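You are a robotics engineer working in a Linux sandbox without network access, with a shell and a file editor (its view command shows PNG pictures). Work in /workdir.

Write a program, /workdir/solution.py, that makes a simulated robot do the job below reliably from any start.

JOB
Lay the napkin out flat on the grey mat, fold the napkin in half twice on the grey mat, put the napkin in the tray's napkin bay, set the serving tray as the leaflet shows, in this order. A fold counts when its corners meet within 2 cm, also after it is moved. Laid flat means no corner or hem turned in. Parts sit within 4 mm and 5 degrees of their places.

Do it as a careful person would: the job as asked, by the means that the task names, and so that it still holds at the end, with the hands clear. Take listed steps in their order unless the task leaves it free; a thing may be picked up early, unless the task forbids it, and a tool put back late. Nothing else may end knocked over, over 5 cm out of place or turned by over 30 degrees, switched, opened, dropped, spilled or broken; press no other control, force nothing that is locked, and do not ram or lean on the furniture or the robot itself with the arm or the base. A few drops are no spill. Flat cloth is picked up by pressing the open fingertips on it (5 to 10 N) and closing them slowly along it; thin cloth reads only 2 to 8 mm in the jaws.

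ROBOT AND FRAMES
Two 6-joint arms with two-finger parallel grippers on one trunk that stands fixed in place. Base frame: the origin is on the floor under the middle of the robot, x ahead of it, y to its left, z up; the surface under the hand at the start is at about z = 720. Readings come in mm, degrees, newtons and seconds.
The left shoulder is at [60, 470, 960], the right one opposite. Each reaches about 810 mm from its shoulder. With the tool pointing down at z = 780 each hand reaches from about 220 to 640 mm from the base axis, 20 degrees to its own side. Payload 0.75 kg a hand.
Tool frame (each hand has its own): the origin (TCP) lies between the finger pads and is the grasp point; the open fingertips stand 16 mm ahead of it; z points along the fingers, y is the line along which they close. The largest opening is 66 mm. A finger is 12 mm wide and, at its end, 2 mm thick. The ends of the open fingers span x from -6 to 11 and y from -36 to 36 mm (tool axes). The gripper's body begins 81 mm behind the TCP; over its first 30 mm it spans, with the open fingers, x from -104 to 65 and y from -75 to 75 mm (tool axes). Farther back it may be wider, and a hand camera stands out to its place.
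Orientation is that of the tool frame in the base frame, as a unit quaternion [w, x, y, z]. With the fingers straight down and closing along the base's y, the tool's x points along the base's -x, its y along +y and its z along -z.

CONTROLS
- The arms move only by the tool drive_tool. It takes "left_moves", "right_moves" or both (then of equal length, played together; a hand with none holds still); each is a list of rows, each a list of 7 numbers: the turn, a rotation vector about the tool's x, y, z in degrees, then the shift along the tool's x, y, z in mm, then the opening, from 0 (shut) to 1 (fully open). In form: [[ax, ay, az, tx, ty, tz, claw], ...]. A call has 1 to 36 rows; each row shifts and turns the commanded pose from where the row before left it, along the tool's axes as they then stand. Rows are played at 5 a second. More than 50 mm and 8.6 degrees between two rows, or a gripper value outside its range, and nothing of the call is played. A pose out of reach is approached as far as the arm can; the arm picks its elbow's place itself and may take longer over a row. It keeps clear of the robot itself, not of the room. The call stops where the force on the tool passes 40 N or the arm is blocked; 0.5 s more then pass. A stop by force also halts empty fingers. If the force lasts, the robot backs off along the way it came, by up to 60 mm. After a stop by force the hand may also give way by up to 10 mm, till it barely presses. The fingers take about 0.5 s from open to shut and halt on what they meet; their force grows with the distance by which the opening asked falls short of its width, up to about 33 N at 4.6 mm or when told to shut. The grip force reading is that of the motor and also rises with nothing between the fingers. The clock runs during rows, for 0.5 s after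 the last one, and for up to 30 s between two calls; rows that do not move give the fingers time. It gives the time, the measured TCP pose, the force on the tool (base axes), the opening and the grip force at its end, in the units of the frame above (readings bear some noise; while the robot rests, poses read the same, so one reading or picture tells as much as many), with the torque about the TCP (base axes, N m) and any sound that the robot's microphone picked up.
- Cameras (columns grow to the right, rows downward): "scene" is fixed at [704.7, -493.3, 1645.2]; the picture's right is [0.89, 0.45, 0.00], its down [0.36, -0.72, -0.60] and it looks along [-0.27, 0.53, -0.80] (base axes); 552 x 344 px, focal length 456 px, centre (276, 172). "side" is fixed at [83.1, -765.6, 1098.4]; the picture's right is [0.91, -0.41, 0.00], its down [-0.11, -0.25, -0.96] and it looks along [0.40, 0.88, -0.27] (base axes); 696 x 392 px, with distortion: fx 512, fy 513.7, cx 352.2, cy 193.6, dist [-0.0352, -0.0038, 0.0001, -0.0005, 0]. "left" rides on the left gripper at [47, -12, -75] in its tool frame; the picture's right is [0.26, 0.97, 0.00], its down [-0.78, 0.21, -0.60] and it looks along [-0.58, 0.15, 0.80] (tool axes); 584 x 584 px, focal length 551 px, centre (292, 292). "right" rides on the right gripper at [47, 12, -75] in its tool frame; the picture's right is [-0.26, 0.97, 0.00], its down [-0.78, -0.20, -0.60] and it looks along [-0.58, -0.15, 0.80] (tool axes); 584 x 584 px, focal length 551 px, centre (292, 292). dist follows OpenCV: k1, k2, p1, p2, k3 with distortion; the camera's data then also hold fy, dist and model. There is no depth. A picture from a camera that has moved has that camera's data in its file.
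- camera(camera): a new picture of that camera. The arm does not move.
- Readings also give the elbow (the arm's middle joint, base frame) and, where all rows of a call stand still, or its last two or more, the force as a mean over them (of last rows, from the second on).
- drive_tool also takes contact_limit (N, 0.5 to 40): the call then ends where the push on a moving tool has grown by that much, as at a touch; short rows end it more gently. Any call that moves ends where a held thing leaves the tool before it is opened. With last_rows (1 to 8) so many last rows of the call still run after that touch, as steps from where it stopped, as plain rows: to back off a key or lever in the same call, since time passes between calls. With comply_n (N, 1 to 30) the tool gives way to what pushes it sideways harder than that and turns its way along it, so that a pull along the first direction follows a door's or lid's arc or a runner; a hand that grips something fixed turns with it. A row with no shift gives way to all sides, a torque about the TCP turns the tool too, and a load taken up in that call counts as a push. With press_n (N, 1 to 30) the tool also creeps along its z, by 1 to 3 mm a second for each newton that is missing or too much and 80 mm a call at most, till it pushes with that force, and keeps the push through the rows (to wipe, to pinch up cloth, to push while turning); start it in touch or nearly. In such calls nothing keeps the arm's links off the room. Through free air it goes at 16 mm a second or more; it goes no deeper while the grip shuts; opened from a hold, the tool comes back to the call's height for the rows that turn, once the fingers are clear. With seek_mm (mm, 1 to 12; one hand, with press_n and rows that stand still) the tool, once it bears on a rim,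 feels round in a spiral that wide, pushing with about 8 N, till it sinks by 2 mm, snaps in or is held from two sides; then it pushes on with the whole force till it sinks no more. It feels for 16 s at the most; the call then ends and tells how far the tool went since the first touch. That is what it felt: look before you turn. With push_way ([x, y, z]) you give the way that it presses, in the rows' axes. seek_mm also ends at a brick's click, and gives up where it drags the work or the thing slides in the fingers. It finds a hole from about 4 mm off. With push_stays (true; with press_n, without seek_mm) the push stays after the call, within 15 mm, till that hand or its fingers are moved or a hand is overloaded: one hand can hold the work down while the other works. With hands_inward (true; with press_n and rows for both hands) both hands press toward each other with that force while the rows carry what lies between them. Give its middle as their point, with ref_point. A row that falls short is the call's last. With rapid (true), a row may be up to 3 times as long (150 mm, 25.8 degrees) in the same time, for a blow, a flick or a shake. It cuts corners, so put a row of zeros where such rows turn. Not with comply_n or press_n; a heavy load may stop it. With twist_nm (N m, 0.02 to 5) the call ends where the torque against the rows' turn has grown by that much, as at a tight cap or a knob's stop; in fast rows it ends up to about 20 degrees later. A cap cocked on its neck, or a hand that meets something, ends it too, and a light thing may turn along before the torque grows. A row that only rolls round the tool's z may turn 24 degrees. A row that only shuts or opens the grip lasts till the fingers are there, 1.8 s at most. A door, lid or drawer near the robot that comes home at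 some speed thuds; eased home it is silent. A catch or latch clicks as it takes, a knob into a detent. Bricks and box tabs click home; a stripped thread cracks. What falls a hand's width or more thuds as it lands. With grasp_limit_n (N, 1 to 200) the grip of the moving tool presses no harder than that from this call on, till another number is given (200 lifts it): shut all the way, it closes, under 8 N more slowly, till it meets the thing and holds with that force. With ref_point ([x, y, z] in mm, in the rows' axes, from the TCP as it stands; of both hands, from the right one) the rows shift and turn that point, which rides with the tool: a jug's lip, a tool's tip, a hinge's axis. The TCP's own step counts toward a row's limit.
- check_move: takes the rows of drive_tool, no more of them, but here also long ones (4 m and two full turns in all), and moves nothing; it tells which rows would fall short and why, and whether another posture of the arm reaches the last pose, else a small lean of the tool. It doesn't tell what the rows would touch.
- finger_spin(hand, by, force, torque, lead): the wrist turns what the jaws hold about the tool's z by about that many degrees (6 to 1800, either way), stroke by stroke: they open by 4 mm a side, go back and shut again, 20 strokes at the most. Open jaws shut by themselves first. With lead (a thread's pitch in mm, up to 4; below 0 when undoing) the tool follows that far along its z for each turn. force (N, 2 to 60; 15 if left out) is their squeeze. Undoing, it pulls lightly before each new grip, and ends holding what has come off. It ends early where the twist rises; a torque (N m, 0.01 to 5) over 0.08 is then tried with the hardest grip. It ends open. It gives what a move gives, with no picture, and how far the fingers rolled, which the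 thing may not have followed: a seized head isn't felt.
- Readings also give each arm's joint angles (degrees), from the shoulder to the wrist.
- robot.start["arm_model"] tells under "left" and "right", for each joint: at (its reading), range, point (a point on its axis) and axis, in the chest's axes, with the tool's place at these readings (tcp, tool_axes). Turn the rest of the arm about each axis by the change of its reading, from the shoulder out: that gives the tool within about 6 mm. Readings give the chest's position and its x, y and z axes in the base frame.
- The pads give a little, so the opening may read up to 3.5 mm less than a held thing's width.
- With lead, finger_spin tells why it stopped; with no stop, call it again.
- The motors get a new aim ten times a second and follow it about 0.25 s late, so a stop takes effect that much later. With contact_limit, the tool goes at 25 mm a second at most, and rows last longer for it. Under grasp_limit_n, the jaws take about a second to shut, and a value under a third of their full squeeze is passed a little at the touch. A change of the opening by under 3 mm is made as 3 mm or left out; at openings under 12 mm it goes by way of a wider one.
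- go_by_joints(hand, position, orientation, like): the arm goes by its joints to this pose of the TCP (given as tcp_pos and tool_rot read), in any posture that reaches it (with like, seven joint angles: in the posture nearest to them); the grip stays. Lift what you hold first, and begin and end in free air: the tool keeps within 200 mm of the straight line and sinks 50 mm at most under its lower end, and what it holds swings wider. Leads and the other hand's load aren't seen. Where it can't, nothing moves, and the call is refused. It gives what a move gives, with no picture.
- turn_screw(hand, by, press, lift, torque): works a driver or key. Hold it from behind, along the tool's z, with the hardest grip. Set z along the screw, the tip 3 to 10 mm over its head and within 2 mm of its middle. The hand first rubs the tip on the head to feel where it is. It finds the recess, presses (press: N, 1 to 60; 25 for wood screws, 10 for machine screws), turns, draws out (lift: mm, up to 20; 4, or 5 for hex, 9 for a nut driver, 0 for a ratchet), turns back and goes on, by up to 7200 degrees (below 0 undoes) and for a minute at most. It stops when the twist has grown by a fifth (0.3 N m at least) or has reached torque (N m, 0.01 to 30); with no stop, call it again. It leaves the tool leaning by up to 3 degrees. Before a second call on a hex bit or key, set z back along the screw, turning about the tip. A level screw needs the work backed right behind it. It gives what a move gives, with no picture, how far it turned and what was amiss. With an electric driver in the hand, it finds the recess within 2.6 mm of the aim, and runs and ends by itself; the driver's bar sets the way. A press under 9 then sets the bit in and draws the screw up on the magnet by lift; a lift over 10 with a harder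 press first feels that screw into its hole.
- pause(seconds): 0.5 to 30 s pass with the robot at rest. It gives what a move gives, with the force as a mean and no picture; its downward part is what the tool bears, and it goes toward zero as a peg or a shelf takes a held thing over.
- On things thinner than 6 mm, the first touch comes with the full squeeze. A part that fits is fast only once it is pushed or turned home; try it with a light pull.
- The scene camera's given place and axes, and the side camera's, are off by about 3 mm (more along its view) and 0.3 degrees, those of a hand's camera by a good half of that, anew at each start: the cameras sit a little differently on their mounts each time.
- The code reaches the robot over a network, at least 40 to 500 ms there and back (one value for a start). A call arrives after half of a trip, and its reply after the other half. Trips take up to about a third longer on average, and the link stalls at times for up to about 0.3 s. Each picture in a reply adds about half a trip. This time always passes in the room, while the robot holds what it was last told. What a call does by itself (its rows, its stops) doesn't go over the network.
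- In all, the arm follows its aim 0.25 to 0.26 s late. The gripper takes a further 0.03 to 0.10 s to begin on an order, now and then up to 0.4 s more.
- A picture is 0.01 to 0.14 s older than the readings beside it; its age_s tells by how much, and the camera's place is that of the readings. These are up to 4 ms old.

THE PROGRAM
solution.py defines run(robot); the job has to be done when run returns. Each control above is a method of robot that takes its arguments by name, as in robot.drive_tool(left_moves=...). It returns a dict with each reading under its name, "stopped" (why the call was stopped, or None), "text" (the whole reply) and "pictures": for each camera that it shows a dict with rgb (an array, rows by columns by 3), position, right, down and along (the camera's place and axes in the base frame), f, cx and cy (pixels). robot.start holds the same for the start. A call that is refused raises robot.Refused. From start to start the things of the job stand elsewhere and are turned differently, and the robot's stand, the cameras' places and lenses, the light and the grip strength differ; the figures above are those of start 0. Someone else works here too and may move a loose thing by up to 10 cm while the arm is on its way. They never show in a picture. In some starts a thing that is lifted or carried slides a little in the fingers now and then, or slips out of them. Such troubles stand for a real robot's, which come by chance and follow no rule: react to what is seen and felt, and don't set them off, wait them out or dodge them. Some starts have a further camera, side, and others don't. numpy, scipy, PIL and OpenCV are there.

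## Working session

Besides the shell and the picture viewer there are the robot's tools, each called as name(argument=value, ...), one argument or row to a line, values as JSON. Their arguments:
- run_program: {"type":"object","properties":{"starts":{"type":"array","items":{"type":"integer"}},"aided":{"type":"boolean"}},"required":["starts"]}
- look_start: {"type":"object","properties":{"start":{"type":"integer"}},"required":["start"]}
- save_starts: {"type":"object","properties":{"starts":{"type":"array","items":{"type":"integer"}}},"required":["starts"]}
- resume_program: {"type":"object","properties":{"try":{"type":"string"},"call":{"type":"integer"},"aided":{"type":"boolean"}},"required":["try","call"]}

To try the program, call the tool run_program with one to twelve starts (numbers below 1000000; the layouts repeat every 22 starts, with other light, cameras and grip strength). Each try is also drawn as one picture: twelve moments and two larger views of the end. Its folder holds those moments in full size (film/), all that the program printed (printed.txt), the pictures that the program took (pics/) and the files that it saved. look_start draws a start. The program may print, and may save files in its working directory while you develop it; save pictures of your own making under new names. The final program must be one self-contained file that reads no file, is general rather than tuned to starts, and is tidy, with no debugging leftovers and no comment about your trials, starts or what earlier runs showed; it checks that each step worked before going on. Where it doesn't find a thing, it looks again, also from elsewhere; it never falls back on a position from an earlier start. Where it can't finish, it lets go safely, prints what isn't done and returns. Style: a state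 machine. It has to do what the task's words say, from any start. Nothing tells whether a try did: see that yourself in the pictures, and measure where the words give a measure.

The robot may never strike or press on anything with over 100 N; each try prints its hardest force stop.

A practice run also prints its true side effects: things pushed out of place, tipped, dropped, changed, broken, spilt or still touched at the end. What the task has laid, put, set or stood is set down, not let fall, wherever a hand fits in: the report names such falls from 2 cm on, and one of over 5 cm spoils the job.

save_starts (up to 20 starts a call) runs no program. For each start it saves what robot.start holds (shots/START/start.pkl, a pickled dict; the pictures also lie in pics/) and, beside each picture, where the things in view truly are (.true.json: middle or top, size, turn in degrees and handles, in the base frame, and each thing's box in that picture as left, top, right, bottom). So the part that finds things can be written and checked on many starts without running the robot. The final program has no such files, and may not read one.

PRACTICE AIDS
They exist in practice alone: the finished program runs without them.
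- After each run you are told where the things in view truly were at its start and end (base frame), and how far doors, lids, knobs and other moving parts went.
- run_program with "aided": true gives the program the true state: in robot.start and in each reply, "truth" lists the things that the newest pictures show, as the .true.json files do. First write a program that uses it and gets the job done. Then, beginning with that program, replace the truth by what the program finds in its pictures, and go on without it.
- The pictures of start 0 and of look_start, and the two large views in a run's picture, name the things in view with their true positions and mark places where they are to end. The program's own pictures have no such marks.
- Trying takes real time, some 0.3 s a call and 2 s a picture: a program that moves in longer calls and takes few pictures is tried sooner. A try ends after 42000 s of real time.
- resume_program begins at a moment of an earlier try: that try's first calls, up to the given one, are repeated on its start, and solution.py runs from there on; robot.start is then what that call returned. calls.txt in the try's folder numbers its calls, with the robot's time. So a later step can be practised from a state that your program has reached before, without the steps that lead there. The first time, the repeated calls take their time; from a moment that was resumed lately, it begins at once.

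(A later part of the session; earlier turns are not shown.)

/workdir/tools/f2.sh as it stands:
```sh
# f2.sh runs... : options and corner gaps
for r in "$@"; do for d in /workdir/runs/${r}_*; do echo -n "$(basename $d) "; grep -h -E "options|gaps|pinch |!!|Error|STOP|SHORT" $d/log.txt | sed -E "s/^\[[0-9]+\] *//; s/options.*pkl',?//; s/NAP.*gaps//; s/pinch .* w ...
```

```bash
cd /workdir && cat src/a_core.py
```

```text
"""Lay out and fold a napkin, put it in the tray's bay and set the condiment tray.

Lengths are in mm and angles in degrees; places are in the robot's base frame.
"""
import warnings

import cv2
import numpy as np
from scipy import ndimage
from scipy.optimize import least_squares
from scipy.spatial.transform import Rotation

TABLE = 720.0
UP = np.array([0.0, 0.0, 1.0])


class Trouble(Exception):
    """A step did not work out."""


# ---------------------------------------------------------------- geometry

def turn(*vector):
    return Rotation.from_rotvec(np.ravel(vector), degrees=True).as_matrix()


def turn_vector(matrix):
    return Rotation.from_matrix(matrix).as_rotvec(degrees=True)


def turn_between(a, b):
    axis = np.cross(a, b)
    return turn(unit(axis) * np.degrees(np.arctan2(norm(axis), np.dot(a, b))))


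def norm(v):
    return np.linalg.norm(v, axis=-1)


def unit(v):
    v = np.asarray(v, float)
    return v / np.maximum(norm(v), 1e-9)[..., None]


def heading(angle):
    return np.array([np.cos(np.radians(angle)), np.sin(np.radians(angle)), 0.0])


def bearing(v):
    return np.degrees(np.arctan2(v[1], v[0]))


def wrap(angle, period=360.0):
    return (angle + period / 2) % period - period / 2


def at(p, z):
    return np.array([p[0], p[1], z], float)


def ease(t):
    return t * t * (3 - 2 * t)


# -------------------------------------------------------------------- arms

JAW = 66.0          # widest opening
TIP = 16.0          # the fingertips stand this far ahead of the TCP
ROLL = 168.0        # the wrist rolls this far either way
FINGERS_DOWN = np.diag([-1.0, 1.0, -1.0])
CAMERA_PLACE, CAMERA_SIGHT = np.array([47.0, -12.0, -75.0]), np.array([-0.58, 0.15, 0.80])


def facing(yaw, lean=0.0, side=0.0):
    """Tool axes with the fingers down and closing across yaw, then leaning toward it and to its left."""
    return turn(0, 0, yaw) @ turn(side, -lean, 0) @ FINGERS_DOWN


class Arm:
    """Kinematics of one arm, with the offsets between its motors and its links."""

    LINKS = np.array([[0, 0, 0], [60, 0, 300], [0, 0, 300], [0, 0, 0], [0, 0, 0], [0, 0, 200]], float)
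    MOVING = [0, 1, 3, 4, 5, 6]
    GIVE = np.array([0, 1.75, 2.1, 0, 0, 0]) * 1e-4     # degrees for each N mm
    BENCH = np.array([208.0, 615.0, 836.0])     # a corner of the bench that the arms stand on
    HAND = np.array([[0, 0, 16, 26], [0, 0, -40, 26], [-30, 0, -96, 44], [0, 0, -96, 38], [0, 0, -150, 14],
                     [0, 0, -200, 10], [0, 60, -96, 24], [0, -60, -96, 24]], float)  # balls round the hand: place in tool axes, radius

    def __init__(self, name, start):
        model = start["arm_model"][name]
        self.name, self.side = name, 1 if name == "left" else -1
        self.shoulder = np.array(model["point"][1]) + start["chest position"]
        s = model["axis"][0][2]
        self.axes = np.array([[0, 0, s], [0, 1, 0], [0, 1, 0], [0, 0, s], [0, 1, 0], [0, 0, s]], float)
        self.limits = np.array(model["range"])[self.MOVING]
        self.offsets = np.zeros(6)
        self.mount = np.zeros(6)
        self.lag = np.zeros(6)
        self.read(start)
        self.command = self.read_pose
        self.opening = min(self.width, JAW)

    def read(self, reply):
        w, x, y, z = reply[self.name + "_tool_rot"]
        self.read_pose = (np.array(reply[self.name + "_tcp_pos"]), Rotation.from_quat([x, y, z, w]).as_matrix())
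        self.joints = np.array(reply[self.name + "_joint angles"])[self.MOVING]
        self.width = reply[self.name + "_grip_width"]
        self.force = np.array(reply.get(self.name + "_mean force", reply[self.name + "_force"]))

    def chain(self, q):
        """The tool's pose, and each joint's axis and place."""
        p, R, axes, places = self.shoulder, np.eye(3), [], []
        for axis, link, angle in zip(self.axes, self.LINKS, q):
            axes.append(R @ axis)
            places.append(p)
            R = R @ turn(axis * angle)
            p = p + R @ link
        return p, R, np.array(axes), np.array(places)

    def solve(self, p, R, near=np.zeros(6)):
        """Joint angles for a pose, elbow up and forearm rolled as in near; None if it is too far or too near."""
        wrist = p - R @ self.LINKS[5] - self.shoulder
        upper, fore, far = norm(self.LINKS[1]), norm(self.LINKS[2]), norm(wrist)
        if not 60 < far < upper + fore - 2:
            return None
        crank = np.degrees(np.arctan2(self.LINKS[1, 0], self.LINKS[1, 2]))
        lean = np.degrees(np.arctan2(norm(wrist[:2]), wrist[2])
                          - np.arccos((upper ** 2 + far ** 2 - fore ** 2) / (2 * upper * far)))
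        bend = np.degrees(np.arccos((far ** 2 - upper ** 2 - fore ** 2) / (2 * upper * fore)))
        rest = (turn(0, 0, bearing(wrist)) @ turn(0, lean + bend, 0)).T @ R
        s = self.axes[0, 2]
        roll = s * near[3] + wrap(bearing(rest[:, 2]) - s * near[3], 180)
        rest = turn(0, 0, -roll) @ rest
        pitch = np.degrees(np.arctan2(rest[0, 2], rest[2, 2]))
        spin = bearing((turn(0, -pitch, 0) @ rest)[:, 0])
        return np.array([s * bearing(wrist), lean - crank, bend + crank, s * roll, pitch, s * spin])

    def reaches(self, p, R, spare=1.0):
        q, margin = self.solve(p, R), spare * np.array([2, 2, 2, 5, 5, 5])
        if q is None or not 23 + margin[2] < q[2] < 155 - margin[2]:
            return False
        hand = p + self.HAND[:, :3] @ R.T
        if np.any(norm(np.maximum(np.abs(hand) - self.BENCH, 0)) < self.HAND[:, 3] + 4 * spare):
            return False
        q = q - self.offsets
        return bool(np.all(q > self.limits[:, 0] + margin) and np.all(q < self.limits[:, 1] - margin))

    def line(self, first, p, R):
        """Joint angles that take the TCP straight from a posture to a pose, without swinging the wrist over."""
        last = self.solve(p, R)
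        if last is None:
            raise Trouble(f"the {self.name} hand cannot reach {np.round(p)}")
        ends = np.array([[*place, *self.stance(place, axes)] for place, axes in (self.chain(first)[:2], (p, R))])
        keys = np.linspace(*ends, 13)
        try:
            q = [first]
            for key in keys[1:-1]:
                q.append(self.solve(key[:3], self.nearest_attitude(key[:3], *key[3:], spare=0.0), q[-1]))
            q = np.array(q + [self.solve(p, R, q[-1])])
            steps = np.abs(np.diff(q[:, 3:], axis=0))
            if (steps.max() < 40 and np.abs(q[:, 3]).max() < 140 and np.abs(q[:, 5]).max() < 174
                    and steps[np.abs(q[1:, 4]) < 8, 0].sum() < 6):
                return q
        except Trouble:
            pass
        if abs(last[4]) < 3:
            last[3], last[5] = first[3], np.clip(last[3] + last[5] - first[3], -ROLL, ROLL)
        q = np.linspace(first, last, 13)
        share = np.concatenate([[0], np.cumsum(np.clip(np.abs(q[1:, 4] + q[:-1, 4]) / 2 - 6, 0.01, 15))])
        rolled = first[3] + (last[3] - first[3]) * share / share[-1]
        q[:, 3], q[:, 5] = rolled, np.clip(q[:, 5] + q[:, 3] - rolled, -174, 174)
        for joints, key in zip(q[1:-1], keys[1:-1]):
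            for _ in range(4):
                here, _, axes, places = self.chain(joints)
                step = np.linalg.lstsq(np.cross(axes[:3], here - places[:3]).T, key[:3] - here, rcond=0.05)[0]
                joints[:3] = np.clip(joints[:3] + np.clip(np.degrees(step), -15, 15), [-170, -100, 25], [170, 68, 153])
        return q

    def yielding(self, q, newtons):
        """How far beyond a posture the soft joints must be sent to press down that hard in it."""
        p, _, axes, places = self.chain(q)
        return (np.cross(p - places, -UP) * axes).sum(1) * self.GIVE * newtons

    def error(self, q, offsets=None):
        """The shift and turn that take a read pose to the true one."""
        p, R = self.chain(q)[:2]
        true_p, true_R = self.chain(q + (self.offsets if offsets is None else offsets))[:2]
        change = true_R @ R.T
        return true_p - change @ p, change

    @property
    def pose(self):
        shift, change = self.error(self.joints)
        return shift + change @ self.read_pose[0], change @ self.read_pose[1]

    @property
    def place(self):
        return self.pose[0]

    @property
    def tips(self):
        p, R = self.pose
        return p + R[:, 2] * TIP

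    @property
    def holds(self):
        return self.opening == 0 and self.width > 0.25

    def azimuth(self, p):
        return bearing(np.asarray(p[:2]) - self.shoulder[:2])

    def attitude(self, p, lean=0.0, roll=0.0, side=0.0):
        """Fingers down, rolled about themselves, then leaning away from the shoulder and to its left."""
        return facing(self.azimuth(p), lean, side) @ turn(0, 0, -roll)

    def stance(self, p, R):
        """The lean, roll and side that attitude() takes for this pose."""
        local = turn(0, 0, -self.azimuth(p)) @ R
        swing = turn_between(-UP, local[:, 2])
        side, back, _ = turn_vector(swing)
        return -back, bearing((swing.T @ local @ FINGERS_DOWN)[:, 0]), side

    def nearest_attitude(self, p, lean, roll, side=0.0, spare=1.0):
        """The attitude, with its lean changed as little as the arm's reach demands."""
        for change in sorted(range(-70, 71), key=abs):
            R = self.attitude(p, lean + change, roll, side)
            if self.reaches(p, R, spare):
                return R
        raise Trouble(f"the {self.name} hand cannot reach {np.round(p)}")

    def aim(self, p, lean=0.0, yaw=None, opening=None):
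        """A stop for Body.go(); with the fingers down the camera looks toward yaw and they close across it."""
        return self.rolled(p, lean, 0.0 if yaw is None else np.clip(wrap(yaw - self.azimuth(p)), -ROLL, ROLL), opening)

    def rolled(self, p, lean, roll, opening=None):
        p = np.asarray(p, float)
        return p, self.nearest_attitude(p, lean, roll), opening

    def handy(self, p, yaw):
        """Of yaw and its opposite, the one that rolls the wrist less."""
        return self.azimuth(p) + wrap(yaw - self.azimuth(p), 180)

    def poised(self, spot, R, opening=None):
        """A stop with the fingertips on a spot, leaning away from R as little as the reach demands."""
        out = np.cross(heading(self.azimuth(spot)), UP)
        for lean in sorted(range(-30, 61, 2), key=abs):
            axes = turn(out * lean) @ R
            if self.reaches(spot - axes[:, 2] * TIP, axes, 1.5):
                return spot - axes[:, 2] * TIP, axes, opening
        raise Trouble(f"the {self.name} hand cannot reach {np.round(spot)}")

    def standing(self, spot, yaw, lean=0.0):
        """Tool axes with both fingertips on a spot, closing across yaw and leaning as near to lean as may be."""
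        for change in sorted(range(-44, 45, 2), key=abs):
            R = facing(yaw, lean + change)
            if all(self.reaches(spot - R[:, 2] * TIP + rise * UP, R, spare) for rise, spare in ((-24, 0), (0, 1.5), (50, 1.5))):
                return R
        raise Trouble(f"the {self.name} hand cannot stand at {np.round(spot)}")

    def pointing(self, p, yaw, lean, opening=None):
        """A stop with the fingers as near to that yaw and lean as the reach allows."""
        ways = [(way, change) for way in np.linspace(yaw, self.azimuth(p), 6) for change in range(-30, 22, 3)]
        for way, change in sorted(ways, key=lambda option: abs(option[0] - yaw) + abs(option[1])):
            if self.reaches(p, facing(way, lean + change)):
                return p, facing(way, lean + change), opening
        raise Trouble(f"the {self.name} hand cannot reach {np.round(p)}")

    def within_reach(self, x, radius):
        """The spot on the table at that x and that far from the shoulder, toward the other arm."""
        across = np.sqrt(radius ** 2 - (x - self.shoulder[0]) ** 2)
        return np.array([x, self.shoulder[1] - self.side * across, TABLE])

    def overlooking(self, spot, height):
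        """A stop from which the camera looks down at a spot, as steeply as the arm allows."""
        out = heading(self.azimuth(spot))
        ways = [(slant, share) for slant in range(0, 66, 3) for share in (1.0, 0.88, 0.76)]
        for slant, share in sorted(ways, key=lambda way: way[0] - 200 * way[1]):
            stop = self.sighting(spot + height * share * (turn(np.cross(out, UP) * slant) @ UP), spot, bearing(out))
            if stop:
                return stop
        raise Trouble(f"the {self.name} camera cannot look at {np.round(spot)}")

    def sighting(self, eye, target, yaw=None):
        """A stop that puts the hand's camera at eye, looking at target; None if it is out of reach."""
        mirror = np.array([1, self.side, 1])
        way = unit(np.asarray(target, float) - eye)
        yaw = bearing(way) if yaw is None else yaw
        tilt = np.degrees(np.arctan2(way @ heading(yaw), -way[2]))
        R = facing(yaw, tilt - 36)
        R = turn_between(R @ (CAMERA_SIGHT * mirror), way) @ R
        p = eye - R @ (CAMERA_PLACE * mirror)
        return (p, R, JAW) if self.reaches(p, R) else None


# ---------------------------------------------------------------- pictures

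FINGER_SHAPES = ([[0, 118], [135, 105], [132, 195], [0, 435]],
                 [[445, 245], [472, 192], [584, 255], [584, 584], [505, 584]])


class View:
    """A picture with its camera; a hand camera's place follows the arm's calibration."""

    def __init__(self, name, picture, arm=None):
        self.name, self.arm, self.rgb = name, arm, np.asarray(picture["rgb"])
        self.focal = np.array([picture["f"], picture.get("fy", picture["f"])])
        self.centre = np.array([picture["cx"], picture["cy"]])
        self.bulge = np.array(picture.get("dist", [0.0, 0.0]))[:2]
        u, _, v = np.linalg.svd(np.array([picture["right"], picture["down"], picture["along"]]).T)
        self.given = (np.array(picture["position"], float), u @ v)
        self.joints = arm.joints if arm else None
        self.width = arm.width if arm else None
        self.locate()

    def located(self, offsets, mount):
        p, R = self.given
        shift, change = self.arm.error(self.joints, offsets)
        return shift + change @ (p + R @ mount[3:]), change @ R @ turn(mount[:3])

    def locate(self):
        self.eye, self.axes = self.located(self.arm.offsets, self.arm.mount) if self.arm else self.given

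    def project(self, points):
        """Pixel indices of points; those behind the camera land far outside."""
        c = (np.asarray(points, float) - self.eye) @ self.axes
        x = np.where(c[..., 2:] > 1, c[..., :2] / np.maximum(c[..., 2:], 1), 50.0)
        r2 = np.minimum((x ** 2).sum(-1, keepdims=True), 1.5)
        return x * (1 + self.bulge[0] * r2 + self.bulge[1] * r2 ** 2) * self.focal + self.centre - 0.5

    def own_rays(self, pixels):
        x = seen = (np.asarray(pixels, float) + 0.5 - self.centre) / self.focal
        for _ in range(4):
            r2 = (x ** 2).sum(-1, keepdims=True)
            x = seen / (1 + self.bulge[0] * r2 + self.bulge[1] * r2 ** 2)
        return unit(np.concatenate([x, np.ones_like(x[..., :1])], -1))

    def on_level(self, pixels, z):
        rays = self.own_rays(pixels) @ self.axes.T
        return self.eye + rays * ((z - self.eye[2]) / np.minimum(rays[..., 2:], -1e-3))

    def shows(self, image, points):
        """What an image of this view holds at a grid of points; NaN where they are not seen."""
        image = image.astype(np.float32)
        image[self.free() == 0] = np.nan
        return cv2.remap(image, self.project(points).astype(np.float32), None, cv2.INTER_LINEAR,
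                         borderValue=(np.nan,) * 3)

    def free(self):
        """The part of the picture that the open fingers leave free."""
        mask = np.ones(self.rgb.shape[:2], np.uint8)
        if self.arm:
            for shape in FINGER_SHAPES:
                cv2.fillPoly(mask, [np.array(shape)], 0)
            mask = cv2.erode(mask if self.name == "left" else mask[:, ::-1].copy(), np.ones((11, 11), np.uint8))
        return mask


# ------------------------------------------------------------------ motion

class Body:
    """Both arms and the cameras, moved in true poses."""

    ROW_MM, ROW_DEGREES, ROWS = 46.0, 7.9, 36

    def __init__(self, robot):
        self.robot = robot
        self.left, self.right = Arm("left", robot.start), Arm("right", robot.start)
        self.arms = (self.left, self.right)

    def other(self, arm):
        return self.right if arm is self.left else self.left

    def take(self, reply):
        for arm in self.arms:
            arm.read(reply)
        return reply

    def view(self, camera):
        arm = camera if isinstance(camera, Arm) else None
        name = arm.name if arm else camera
        return View(name, self.robot.camera(camera=name)["pictures"][name], arm)

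    def wait(self, seconds):
        self.take(self.robot.pause(seconds=seconds))

    def drive(self, aims, **options):
        """Play rows through the aims, {arm: [(place, axes, opening), ...]} as the motors read them.

        Returns why they were cut short, or None.
        """
        count = len(next(iter(aims.values())))
        for first in range(0, count, self.ROWS):
            moves = {}
            for arm, poses in aims.items():
                rows = moves[arm.name + "_moves"] = []
                for p, R, opening in poses[first:first + self.ROWS]:
                    last_p, last_R = arm.command
                    row = [*turn_vector(last_R.T @ R), *(last_R.T @ (p - last_p)), np.clip(opening / JAW, 0, 1)]
                    rows.append([float(v) for v in row])
                    arm.command, arm.opening = (p, R), opening
            reply = self.take(self.robot.drive_tool(**moves, **options))
            stopped = reply["stopped"] or next((key for key in reply if "out of reach" in key), None)
            if stopped or "press_n" in options:
                for arm in aims:
                    arm.command = arm.read_pose
            if stopped:
                return stopped
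        return None

    def follow(self, curves, speed=200.0, **options):
        """Move along curves, {arm: t -> (joint angles, opening)} with t from 0 to 1, at up to speed mm/s."""
        gaps = {}
        for arm, curve in curves.items():
            p, R = arm.chain(curve(0)[0] - arm.offsets)[:2]
            gaps[arm] = arm.command[0] - p, turn_vector(arm.command[1] @ R.T)

        def aims_at(arm, times):
            for t in times:
                q, opening = curves[arm](t)
                p, R = arm.chain(q - arm.offsets)[:2]
                left = max(0.0, 1 - 4 * t)
                yield p + gaps[arm][0] * left, turn(gaps[arm][1] * left) @ R, opening

        fine = np.linspace(0, 1, 61)
        effort = np.zeros(len(fine) - 1)
        for arm, curve in curves.items():
            poses = list(aims_at(arm, fine))
            effort = np.maximum(effort, np.abs(np.diff([curve(t)[0] for t in fine], axis=0)).max(1) / 14)
            effort = np.maximum(effort, [max(norm(b[0] - a[0]) / min(speed / 5, self.ROW_MM),
                                             norm(turn_vector(a[1].T @ b[1])) / self.ROW_DEGREES)
                                         for a, b in zip(poses, poses[1:])])
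        done = np.concatenate([[0], np.cumsum(effort + 1e-6)])
        ramp = 2 if done[-1] > 2 else 0
        for count in range(int(np.ceil(done[-1])) + ramp, 400):
            steps = np.minimum(np.minimum(np.arange(count) + 1, count - np.arange(count)), ramp + 1)
            times = np.interp(np.cumsum(steps) / steps.sum() * done[-1], done, fine)
            aims = {arm: list(aims_at(arm, times)) for arm in curves}
            if all(norm(b[0] - a[0]) < 49.5 and norm(turn_vector(a[1].T @ b[1])) < 8.5
                   for arm, poses in aims.items() for a, b in zip([arm.command] + poses, poses)):
                return self.drive(aims, **options)
        raise Trouble("no smooth way was found for the arm")

    def route(self, arm, *stops):
        """A curve from here through stops (place, axes, opening); None keeps a value."""
        joints, openings = [arm.joints + arm.offsets], [arm.opening]
        for p, R, opening in stops:
            if R is None:
                R = arm.nearest_attitude(p, *arm.stance(*arm.chain(joints[-1])[:2]))
            joints += list(arm.line(joints[-1], p, R)[1:])
            openings.append(openings[-1] if opening is None else opening)
        table = np.column_stack([joints, np.interp(np.linspace(0, 1, len(joints)), np.linspace(0, 1, len(openings)), openings)])

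        def curve(t):
            row = np.array([np.interp(t, np.linspace(0, 1, len(table)), column) for column in table.T])
            return row[:6], row[6]
        return curve

    def move(self, stops, **options):
        """Take arms through their stops, {arm: [stop, ...]}; a way that falls short is taken up again."""
        for _ in range(3):
            stopped = self.follow({arm: self.route(arm, *way) for arm, way in stops.items()}, **options)
            if not stopped:
                return
            if "out of reach" not in stopped:
                raise Trouble(stopped)
            stops = {arm: way[-1:] for arm, way in stops.items()}
        raise Trouble("an arm did not get where it was sent")

    def go(self, arm, *stops, **options):
        self.move({arm: stops}, **options)

    def go_both(self, left_stops, right_stops, **options):
        self.move({self.left: left_stops, self.right: right_stops}, **options)

    def grip(self, arm, opening, rows=1, **options):
        return self.drive({arm: [(*arm.command, w) for w in np.linspace(arm.opening, opening, rows + 1)[1:]]},
                          **options)

    def shift(self, arm, by, rows=1, **options):
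        """Move the command by a true shift, leaving the joints' lag as it is."""
        p, R = arm.command
        by = arm.error(arm.joints)[1].T @ np.asarray(by, float)
        return self.drive({arm: [(p + by * (k + 1) / rows, R, arm.opening) for k in range(rows)]}, **options)

    def settle(self, arm, p, R=None, within=1.5, tries=3):
        """Work off what the soft joints lag behind a pose."""
        for _ in range(tries):
            here, axes = arm.pose
            twist = np.zeros(3) if R is None else turn_vector(R @ axes.T)
            if norm(p - here) < within and norm(twist) < within / 2:
                break
            step = (p - here) * min(1.0, 20 / max(norm(p - here), 1e-6))
            if self.drive({arm: [(arm.command[0] + step, turn(np.clip(twist, -3, 3)) @ arm.command[1], arm.opening)]}):
                break

    def bear(self, arm, poses, newtons):
        """Press the fingertips down through poses (place of the tips, axes, opening)."""
        aims = []
        for tips, R, opening in poses:
            q = arm.solve(tips - R[:, 2] * TIP, R, arm.joints)
            aims.append((*arm.chain(q + arm.yielding(q, newtons) + arm.lag - arm.offsets)[:2], opening))
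        return self.drive({arm: aims})

    def touch(self, arm, spot, R, opening, within=2.0):
        """Set the fingertips down on a spot; returns the spot at the height at which they met it."""
        over, miss = spot - R[:, 2] * TIP, np.zeros(3)
        self.go(arm, (over + 50 * UP, R, opening), (over + 20 * UP, R, opening), speed=160)
        for tries_left in (2, 1, 0):
            for height in (14, 7):
                self.settle(arm, over + height * UP - miss, R, within=1.0, tries=1)
            if arm.tips[2] > spot[2] + 11:
                self.settle(arm, over + 7 * UP - miss, R, within=1.0, tries=1)
            arm.lag = arm.solve(*arm.command, arm.joints) - arm.solve(*arm.read_pose, arm.joints)
            self.bear(arm, [(spot - miss + UP * z, R, opening) for z in (3, 0, 0)], 2)
            for _ in range(4):
                height = arm.tips[2]
                self.bear(arm, [(at(spot - miss, height), R, opening)], 4)
                if height - arm.tips[2] < 1.2:
                    break
            off = at(arm.tips - spot, 0)
            if not tries_left or abs(off @ R[:, 1]) < within and norm(off) < 2.5 * within:
                return at(spot - miss, arm.tips[2])
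            miss = miss + 0.6 * off
            self.go(arm, (over + 30 * UP, R, opening))

    def pinch(self, arm, spot, R, opening, newtons=5.0, within=2.0, ridge=None):
        """Gather flat cloth between the fingertips; two layers are first pushed up into a ridge that wide."""
        spot = self.touch(arm, spot, R, JAW if ridge else opening, within)
        if ridge:
            self.bear(arm, [(spot, R, width) for width in [JAW, *np.linspace(JAW, ridge, 10)]], newtons)
            hop = ((6, ridge), (12, ridge), (12, ridge), (12, opening), (12, opening), (6, opening))
            self.bear(arm, [(spot + UP * rise, R, width) for rise, width in hop], 0)
            nap('ridge')  #D
            self.bear(arm, [(spot, R, opening)] * 2, newtons)
        widths = [opening, *np.linspace(opening, 0, 2 + int(opening / 5))]
        for _ in range(3):
            if not self.bear(arm, [(spot, R, width) for width in widths], newtons):
                break
            widths = np.linspace(arm.width, 0, 2 + int(arm.width / 5))
        for side in (1, -1, 1, -1) if ridge else ():
            if arm.width < 5:
                break
            # The ridge's flat top props the jaws apart until it is rocked over.
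            log('   pinch w', arm.width, 'F jam')  #D
            rocked = [turn(R[:, 0] * side * angle) @ R for angle in (6, 12, 18, 24, 28, 28, 22, 15, 8, 0)]
            self.bear(arm, [(spot + 2 * UP, axes, 15 if k < 4 else 0) for k, axes in enumerate(rocked)], 2)
            log('   pinch w', arm.width, 'F rocked')  #D
            self.bear(arm, [(spot, R, width) for width in (4, 0, 0)], newtons)
        log('   pinch', spot, 'tips', arm.tips - spot, 'w', arm.width, 'F', arm.force)  #D
        if not arm.holds:
            self.let_go(arm)
            raise Trouble("the fingers gathered no cloth")

    def slide(self, arm, spot, goal, yaw, turned=0.0):
        """Press the open fingertips on cloth and take it along to the goal, on an arc if it is to turn."""
        way, shares = at(goal - spot, 0), ease(np.linspace(0, 1, 4 + int(max(norm(goal - spot) / 18, abs(turned) / 3.5))))
        first, last = arm.standing(spot, yaw - turned / 2), arm.standing(goal, yaw + turned / 2)
        spot = self.touch(arm, spot, first, 40, within=6)
        chords = shares * np.sinc(shares * turned / 360) / np.sinc(turned / 360)
        self.bear(arm, [(spot + turn(0, 0, (t - 1) * turned / 2) @ way * chord, turn(turn_vector(last @ first.T) * t) @ first, 40)
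                        for t, chord in zip(shares, chords)], 6)
        self.go(arm, (arm.place + 60 * UP, None, None))

    def smooth_out(self, arm, way):
        """Set pinched cloth down that way on, and stroke it flat with the opening fingers."""
        tips, R = arm.tips, arm.pose[1]
        spot, arm.lag = at(tips + way, TABLE), np.zeros(6)
        self.go(arm, (spot - way * 0.4 + 12 * UP - R[:, 2] * TIP, R, None), speed=80)
        self.bear(arm, [(spot, R, 0)], 1)
        self.bear(arm, [(spot, R, opening) for opening in (0, 14, 28, 42)], 3)
        self.go(arm, (arm.place + 90 * UP, None, None))

    def let_go(self, arm, back=(0, 0, 0)):
        """Open a little, so that the fingers take no cloth along, and rise."""
        self.grip(arm, 24, 2)
        self.go(arm, (arm.place + back + 20 * UP, None, None), (arm.place + back + 90 * UP, None, JAW), speed=140)
```

```bash
cd /workdir && sh tools/f2.sh 159 160 161; for r in 159_start6 160_start14 161_start19; do echo == $r; grep -E "rel|line off|pinch w|pinch " runs/$r/printed.txt | cut -c1-200; done; tail -30 runs/159_start6/printed.txt | cut -c1-160
```

```text
159_start6 |w 2.5|pinched  [372,334,372,368,520,502]|offered  [363,9,347,359,371,340]|STOP drive_tool stopped in row 10 (left hand): the held thing left the tool; the commanded pose is now the measured one|w 2.1|pinched  [360,9,334,329,369,329]|hang  [370,20,372,8,379,363]|SHORT right hand row 20 (row 20: the arm cant take that pose from this posture; short by 13.0 mm and 3.0 degrees)|laid  [363,9,359,7,366,356]|free  [367,10,364,8,372,359]|strip  [371,12,373,6,380,364]|ridge  [331,13,334,7,341,324]|pinch w 8.0 F jam|    body.pinch(left,line + heading(yaw + 90) * O(bias,0),R,opening,within=O(within,1.5),**options)|    reply = self.take(self.robot.drive_tool(**moves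,**options))|
160_start14 |w 2.3|pinched  [373,369,313,371,509,499]|offered  [338,351,100,303,324,255]|w 2.1|pinched  [318,351,111,285,338,239]|hang  [67,365,47,362,405,319]|laid  [53,357,44,360,398,317]|free  [53,358,44,360,399,318]|!! settle_strip the fold is not straight|
161_start19 |w 2.2|pinched  [363,372,333,373,520,500]|offered  [346,346,26,340,366,336]|w 2.4|pinched  [309,340,22,339,359,337]|hang  [17,366,30,371,379,359]|laid  [14,365,12,367,377,355]|free  [14,363,12,365,375,353]|strip  [13,369,13,371,382,358]|ridge  [10,339,13,338,349,328]|pinch w 10.6 F jam|pinch w 2.4 F rocked|w 2.4|pinched  [5,308,17,297,313,292]|top  [9,44,16,31,47,29]|laid2  [7,30,9,21,29,22]|square  [7,31,9,21,29,22]|
== 159_start6
== 160_start14
== 161_start19
ear
    return self.drive({arm: aims})
           ~~~~~~~~~~^^^^^^^^^^^^^
  File "solution.py", line 401, in drive
    reply = self.take(self.robot.drive_tool(**moves, **options))
                      ~~~~~~~~~~~~~~~~~~~~~^^^^^^^^^^^^^^^^^^^^
  File "solution.py", line 1432, in call
    _D.calls += 1; r = f(**kw)
                       ~^^^^^^
           ~~~~~~~~~~~~^^
Refused: row 10 steps farther than a row can; nothing moved
```

```bash
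cd /workdir && cat src/z_dev.py src/h_job.py dev/main.py
```

```text
# ==== development only ====
import pickle, time, os, io, json, traceback
np.set_printoptions(suppress=True, precision=1, linewidth=220)
class _D: n = 0; truth = {}; t0 = time.time(); now = 0; last = None; tag = ''; calls = 0; variant = 0; opt = {}; state = ''
class _Spy:
    def __init__(s, robot):
        s._r = robot; s.start = robot.start; s.Refused = robot.Refused; _D.last = robot.start; _D.t0 = time.time()
        for t in robot.start.get('truth') or []: _D.truth[t['name']] = t
    def __getattr__(s, name):
        f = getattr(s._r, name)
        def call(**kw):
            if time.time() - _D.t0 > O('real', 2400): raise SystemError('out of real time')
            _D.calls += 1; r = f(**kw)
            for t in r.get('truth') or []: _D.truth[t['name']] = t
            if 'time' in r: _D.now = r['time']; _D.last = r
            open('text.txt','a').write(f'--- {_D.calls} {name} {[(k,len(v) if isinstance(v,list) else v) for k,v in kw.items()]}\n'+r.get('text','')+'\n')
            for k in r:
                if 'out of reach' in k: log('   SHORT', k[:10], r[k])
            if r.get('stopped'): log('   STOP', name, r['stopped'][:110])
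            if name == 'camera':
                p = dict(r['pictures'][kw['camera']])
                p.update(cam=kw['camera'], tag=_D.tag, state=_D.state, truth=r.get('truth'), calls=_D.calls, cal={a.name: (a.offsets, a.mount) for a in _D.body.arms},
                         read={k: v for k, v in _D.last.items() if k not in ('pictures', 'text', 'truth', 'arm_model')})
                pickle.dump(p, open(f'p{_D.n:03d}.pkl', 'wb')); _D.n += 1
            return r
        return call
def log(*a):
    with open('log.txt', 'a') as f: print(f'[{_D.calls}]', *a, file=f)
def dev_body(robot):
    if 'arm_model' not in robot.start: robot.start['arm_model'] = pickle.load(open('/workdir/shots/0/start.pkl', 'rb'))['arm_model']
    _D.body = Body(_Spy(robot)); return _D.body
def show(arm, tag=''):
    p = arm.place; lean, yaw, side = arm.stance(*arm.pose); yaw += arm.azimuth(p)
    log(tag, arm.name, p, f'lean {lean:.1f} side {side:.1f} yaw {yaw:.1f} w {arm.width}', 'F', arm.force)
def pic(b, cam, tag=''):
    _D.tag = tag; v = b.view(cam); _D.tag = ''; return v
def corners(): return np.array(_D.truth['napkin']['own_corners'], float)
def gaps():
    c = corners(); return [int(norm(c[i] - c[j])) for i, j in ((0, 1), (1, 2), (2, 3), (3, 0), (0, 2), (1, 3))]
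def nap(tag='', look=True):
    if not _D.truth: return
    if look and O('side', 0): pic(_D.body, 'side', tag + '_s')
    if look: pic(_D.body, 'scene', tag)
    t = _D.truth.get('napkin')
    if t: log(tag, 'NAP', corners().astype(int).tolist(), 'open', t['lies_open'], 'top', t['top_z'], 'gaps', gaps())
def rel(tag, way):
    if not _D.truth: return
    c = corners(); c = (c - c.mean(0)) @ np.array([np.cross(way, UP), way, UP]).T
    log('   rel', tag, '(crease,way,up)', np.round(c).astype(int).tolist())
def start_no(): return int(os.getcwd().split('start')[-1].split('_')[0])
class _P(pickle.Pickler):
    def persistent_id(s, o):
        if isinstance(o, Arm): return ('arm', o.name)
        if isinstance(o, Body): return ('body',)
        if globals().get(type(o).__name__) is type(o) and type(o).__module__ == Arm.__module__: return ('obj', type(o).__name__, o.__dict__)
class _U(pickle.Unpickler):
    def persistent_load(s, k):
        if k[0] == 'arm': return getattr(_D.body, k[1])
        if k[0] == 'body': return _D.body
        o = object.__new__(globals()[k[1]]); o.__dict__.update(k[2]); return o
def save_state(job, name):
    arms = [(a.offsets, a.mount, a.command, a.opening, a.lag) for a in _D.body.arms]
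    _P(open(f's{_D.calls:04d}_{name}.pkl', 'wb')).dump((name, _D.calls, arms, {k: v for k, v in job.__dict__.items()}, _D.truth))
def load_state(job, path):
    name, _D.calls, arms, d, truth = _U(open(path, 'rb')).load(); job.__dict__.update(d); _D.truth = {**truth, **_D.truth}
    for a, v in zip(_D.body.arms, arms): a.offsets, a.mount, a.command, a.opening, a.lag = v
    return name
def order():
    """options of this run; resumed runs take theirs in turn from the queue"""
    plan = json.load(open('/workdir/plan.json')); opt = dict(plan.get('all', {}))
    if _D.first['time'] > 1:
        for n, o in enumerate(plan['queue']):
            if o['start'] != start_no(): continue
            try: os.mkdir(f'/workdir/var/{n}'); opt.update(o); break
            except FileExistsError: pass
        else: raise SystemError('no order')
    return opt
def O(key, default): return _D.opt.get(key, default)


# ------------------------------------------------------------------ the job

# For each pair of survey pictures and each hand: place, lean and yaw.
SURVEY = [(((300, 330, 1080), -10, -30), ((230, -280, 1050), -5, 10)),
          (((250, 170, 1060), 0, 10), ((330, -330, 1020), -15, 60)),
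          (((430, 330, 980), -15, -95), ((260, -170, 940), 5, -20)),
          (((330, 110, 940), 15, -40), ((470, -330, 960), 0, 110)),
          (((300, 420, 1150), -15, -5), ((300, -40, 1030), 5, 20)),
          (((480, 380, 1200), -25, 100), ((380, -60, 930), 25, 70)),
          (((400, 30, 960), 20, 0), ((300, -400, 1000), 0, 30)),
          (((480, 120, 1000), 10, -130), ((380, -330, 900), 15, 40))]

# Where the job goes on after a trouble in each state.
FALLBACK = dict(survey="survey", lift_napkin="lift_napkin", pass_tip="take_hem", take_hem="take_hem",
                lay_double="take_hem", take_neighbour="lift_napkin", lay_flat="take_hem", spread="lift_napkin",
                hand_over_hem="spread", pinch_hem="spread", fold_first="spread", settle_strip="lift_napkin", turn_strip="lift_napkin",
                fold_second="lift_napkin", check_square="lift_napkin", stow="check_square")


class Job(NapkinSteps):
    """The state machine."""

    def __init__(self, body):
        self.body, self.left, self.right = body, body.left, body.right
        self.tray = self.mat = self.napkin_place = None
        self.napkin_yaw = 0.0
        self.troubles, self.fallback = 0, "survey"
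        self.missed, self.wanted = np.zeros(3), None

    @property
    def bay(self):
        return Frame(self.tray.place(-40, 0), self.tray.yaw, (232, 250))

    def survey(self):
        """Look at the table from many sides, calibrate the arms by it and find the tray and the mat."""
        body, views = self.body, []
        for left, right in SURVEY:
            body.go_both([self.left.aim(*left, JAW)], [self.right.aim(*right, JAW)], speed=240)
            views += [body.view(arm) for arm in body.arms]
        miss, rays = calibrate(body.arms, views)
        if miss > 0.6 or min(rays) < 100:
            raise Trouble("the hands' pictures do not fit together")
        self.tray, self.mat = find_tray(views), find_mat(views)
        self.napkin_place = Lying(views, TABLE + 25).frame.middle
        return "lift_napkin"

    def free_hands(self, keeper=None):
        """Set down what the hands hold, but for the keeper, and raise them."""
        body = self.body
        for arm in body.arms:
            if arm is keeper:
                continue
            if arm.holds and not keeper:
                out = at(arm.place - arm.shoulder, 0)
                spot = arm.shoulder + unit(out) * min(norm(out), 730)
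                if arm.place[2] > TABLE + 250:
                    spot = arm.within_reach(420, 700 if arm is self.right else 400)
                body.go(arm, (at(spot, min(arm.place[2], TABLE + 110)), None, None), speed=130)
            body.grip(arm, JAW, 2)
            body.go(arm, arm.aim(at(arm.place + [0, 60 * arm.side, 0], max(arm.place[2], TABLE + 200)), 40))

    def recover(self):
        """Make ready for the state that follows a trouble."""
        holder = next((arm for arm in self.body.arms if arm.holds), None)
        if self.fallback == "take_hem" and holder:
            self.free_hands(holder)
            self.body.go(holder, holder.aim(at(holder.place, max(holder.place[2], TABLE + 300)), 70))
            return self.fallback
        self.free_hands()
        return "lift_napkin" if self.fallback == "take_hem" else self.fallback

    def run(self, state="survey"):
        while state and self.troubles <= O('troubles', 2):
            _D.state = state; _D.tag = ''; save_state(self, state); log(f'== {state} t={_D.now} real={time.time() - _D.t0:.0f}')  #D
            if state == O('until', None) and _D.calls > _D.begun: return  #D
            try:
                state = getattr(self, state)()
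            except Trouble as trouble:
                print(f"{state}: {trouble}")
                log('!!', state, trouble)  #D
                self.troubles += 1
                self.fallback, state = FALLBACK.get(state, self.fallback), "recover"
def order():
    """options of this run; resumed runs take theirs in turn from the queue"""
    plan = json.load(open('/workdir/plan.json')); opt = dict(plan.get('all', {}))
    if _D.first['time'] > 1:
        for n, o in enumerate(plan['queue']):
            if o['start'] != start_no(): continue
            try: os.mkdir(f'/workdir/var/{n}'); opt.update(o); break
            except FileExistsError: pass
        else: raise SystemError('no order')
    return opt
def O(key, default): return _D.opt.get(key, default)
def run(robot):
    _D.first = dict(robot.start); _D.opt = order(); job = Job(dev_body(robot)); state = 'survey'
    if 'state' in _D.opt: state = load_state(job, _D.opt['state']); state = O('begin', state); job.troubles = 0
    _D.begun = _D.calls; log('options', _D.opt)
    try: job.run(state)
    except Exception: log(traceback.format_exc()); print(traceback.format_exc()[-600:])
    log(f'== end t={_D.now} real={time.time() - _D.t0:.0f}')
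```

```bash
cd /workdir && for r in 159 160 161; do echo == $r; cat runs/${r}_start*/log.txt | grep -E "rel|line off|pinch w|pinch |==|corners" | cut -c1-200; done; python3 tools/row.py "161" 19 "pinched:2 top top_s laid2 @check_square" "(450,400,720)" "(-250,250,-250,250)" 330
```

```text
== 159
[165] == hand_over_hem t=0 real=0
[167]    line off -0.2
[179]    pinch [462.3 175.6 725. ] tips [ 1.3 -1.9 -0. ] w 2.5 F [-3.7  2.2  7.1]
[193] == pinch_hem t=353.3 real=88
[195]    corners [703. 356. 721.] [341.7 424.2 721. ] 368
[197]    line off -4.3
[216]    pinch [530.2 409.5 723. ] tips [-0.3 -0.9  0.1] w 2.1 F [9.6 0.5 7.4]
[218] == fold_first t=384.3 real=181
[235] == settle_strip t=412.8 real=286
[250] == turn_strip t=435.8 real=323
[276] == fold_second t=474.3 real=387
[276]    rel start (crease,way,up) [[-1, -187, 0], [-3, 179, 0], [5, 188, 0], [-1, -180, 0]]
[278]    line off 5.0
[289]    pinch w 8.0 F jam
    spot = self.pinch_middle(corners.mean(0) + heading(yaw) * O('off', 0), yaw, 0, JAW, newtons=12, ridge=26)
[290] == end t=499.6 real=482
== 160
[112] == hand_over_hem t=0 real=0
[114]    line off -0.7
[126]    pinch [512.3 241.2 725. ] tips [ 0.7  0.3 -0.1] w 2.3 F [-0.2  0.1  8. ]
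[140] == pinch_hem t=240.6 real=101
[142]    corners [704.2 363.7 721. ] [359.  383.8 721. ] 346
[144]    line off 0.2
[150]    pinch [533.  401.3 722.3] tips [ 2.6 -1.6 -0.2] w 2.1 F [-5.2  1.   7.2]
[152] == fold_first t=261.3 real=192
[168] == settle_strip t=286.0 real=301
[183] == end t=309.0 real=345
== 161
[95] == hand_over_hem t=0 real=0
[97]    line off -1.4
[109]    pinch [514.5 319.8 723. ] tips [-2.1 -0.9 -0.3] w 2.2 F [-2.3  0.8 10.8]
[123] == pinch_hem t=243.8 real=105
[125]    corners [698.6 378.8 721. ] [350.1 423.8 721. ] 351
[127]    line off 6.9
[133]    pinch [520.2 423.1 720.5] tips [-0.3 -0.5 -0.3] w 2.4 F [-1.2  0.1  9.7]
[135] == fold_first t=266.0 real=173
[151] == settle_strip t=294.9 real=262
[166] == turn_strip t=320.6 real=308
[192] == fold_second t=360.4 real=364
[192]    rel start (crease,way,up) [[-3, -192, 2], [-3, -180, -2], [6, 192, -2], [1, 181, 4]]
[194]    line off 3.7
[205]    pinch w 10.6 F jam
[206]    pinch w 2.4 F rocked
[207]    pinch [451.2 638.9 720.4] tips [ 2.9  4.9 -0.4] w 2.4 F [ 1.4  0.9 14.9]
[209]    rel pinched (crease,way,up) [[-3, -154, 1], [-2, -149, -2], [4, 159, -2], [1, 143, 4]]
[217] == check_square t=401.9 real=523
[219]    rel end (crease,way,up) [[-2, -11, 5], [4, -13, 2], [0, 17, -4], [-2, 8, -4]]
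[219] == end t=404.4 real=525
```

View /workdir/view/m.png

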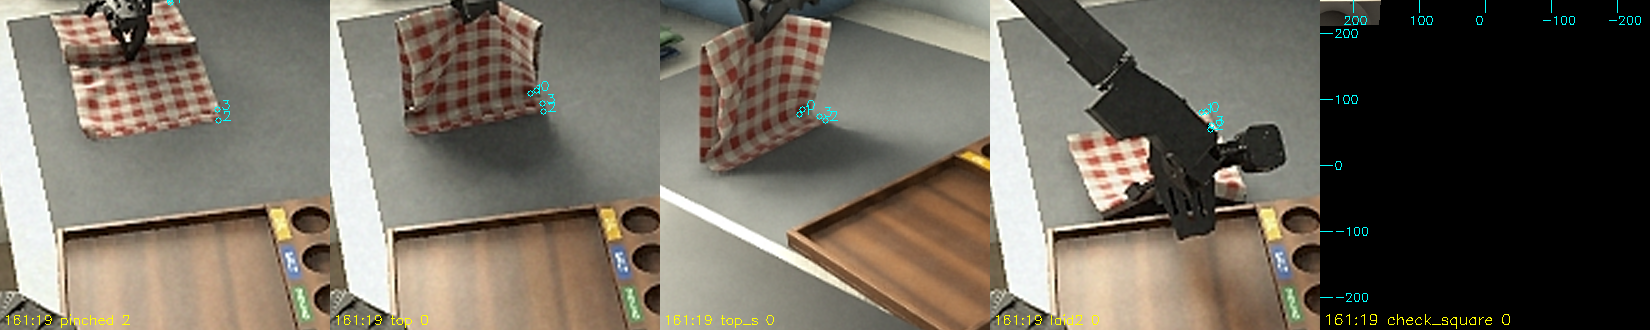

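```bash
cd /workdir && grep NAP runs/160_start14/log.txt | cut -c1-200; grep NAP runs/110_start14/log.txt | tail -12 | head -4 | cut -c1-200; python3 tools/row.py "160" 14 "line! pinched pinched_s offered offered_s hang_s" "(520,330,760)" "(-250,250,-250,250)" 280
```

```text
[128] pinched NAP [[753, 566, 721], [382, 605, 721], [365, 236, 725], [677, 202, 729]] open 0.93 top 736.0 gaps [373, 369, 313, 371, 509, 499]
[132] offered NAP [[698, 372, 721], [360, 389, 721], [542, 98, 796], [478, 166, 759]] open 0.46 top 944.0 gaps [338, 351, 100, 303, 324, 255]
[142]    seen NAP [[697, 368, 721], [360, 386, 721], [525, 85, 798], [478, 182, 770]] open 0.46 top 937.0 gaps [337, 351, 111, 291, 340, 240]
[152] pinched NAP [[684, 376, 721], [366, 389, 721], [527, 86, 796], [479, 183, 768]] open 0.44 top 934.0 gaps [318, 351, 111, 285, 338, 239]
[157] hang NAP [[728, 434, 784], [682, 406, 744], [581, 56, 769], [596, 98, 752]] open 0.11 top 943.0 gaps [67, 365, 47, 362, 405, 319]
[160] laid NAP [[593, 464, 721], [604, 412, 721], [425, 103, 727], [460, 129, 733]] open 0.43 top 779.0 gaps [53, 357, 44, 360, 398, 317]
[165] free NAP [[593, 465, 721], [605, 413, 721], [421, 105, 727], [457, 131, 732]] open 0.47 top 772.0 gaps [53, 358, 44, 360, 399, 318]
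[172]    seen NAP [[585, 472, 721], [599, 420, 721], [421, 105, 727], [457, 131, 733]] open 0.49 top 771.0 gaps [53, 361, 44, 364, 402, 322]
[183]    seen NAP [[712, 607, 721], [728, 556, 721], [562, 225, 721], [600, 254, 728]] open 0.51 top 743.0 gaps [53, 370, 48, 370, 410, 328]
[112]    seen NAP [[755, 573, 721], [386, 620, 721], [329, 262, 725], [692, 208, 729]] open 0.98 top 729.0
[125] pinched NAP [[755, 566, 721], [386, 616, 721], [345, 249, 726], [676, 203, 729]] open 0.95 top 735.0
[137]    seen NAP [[721, 413, 721], [370, 463, 721], [433, 194, 727], [536, 205, 736]] open 0.66 top 859.0
[156] pinched NAP [[696, 438, 721], [369, 462, 721], [433, 194, 727], [535, 205, 736]] open 0.63 top 857.0
```

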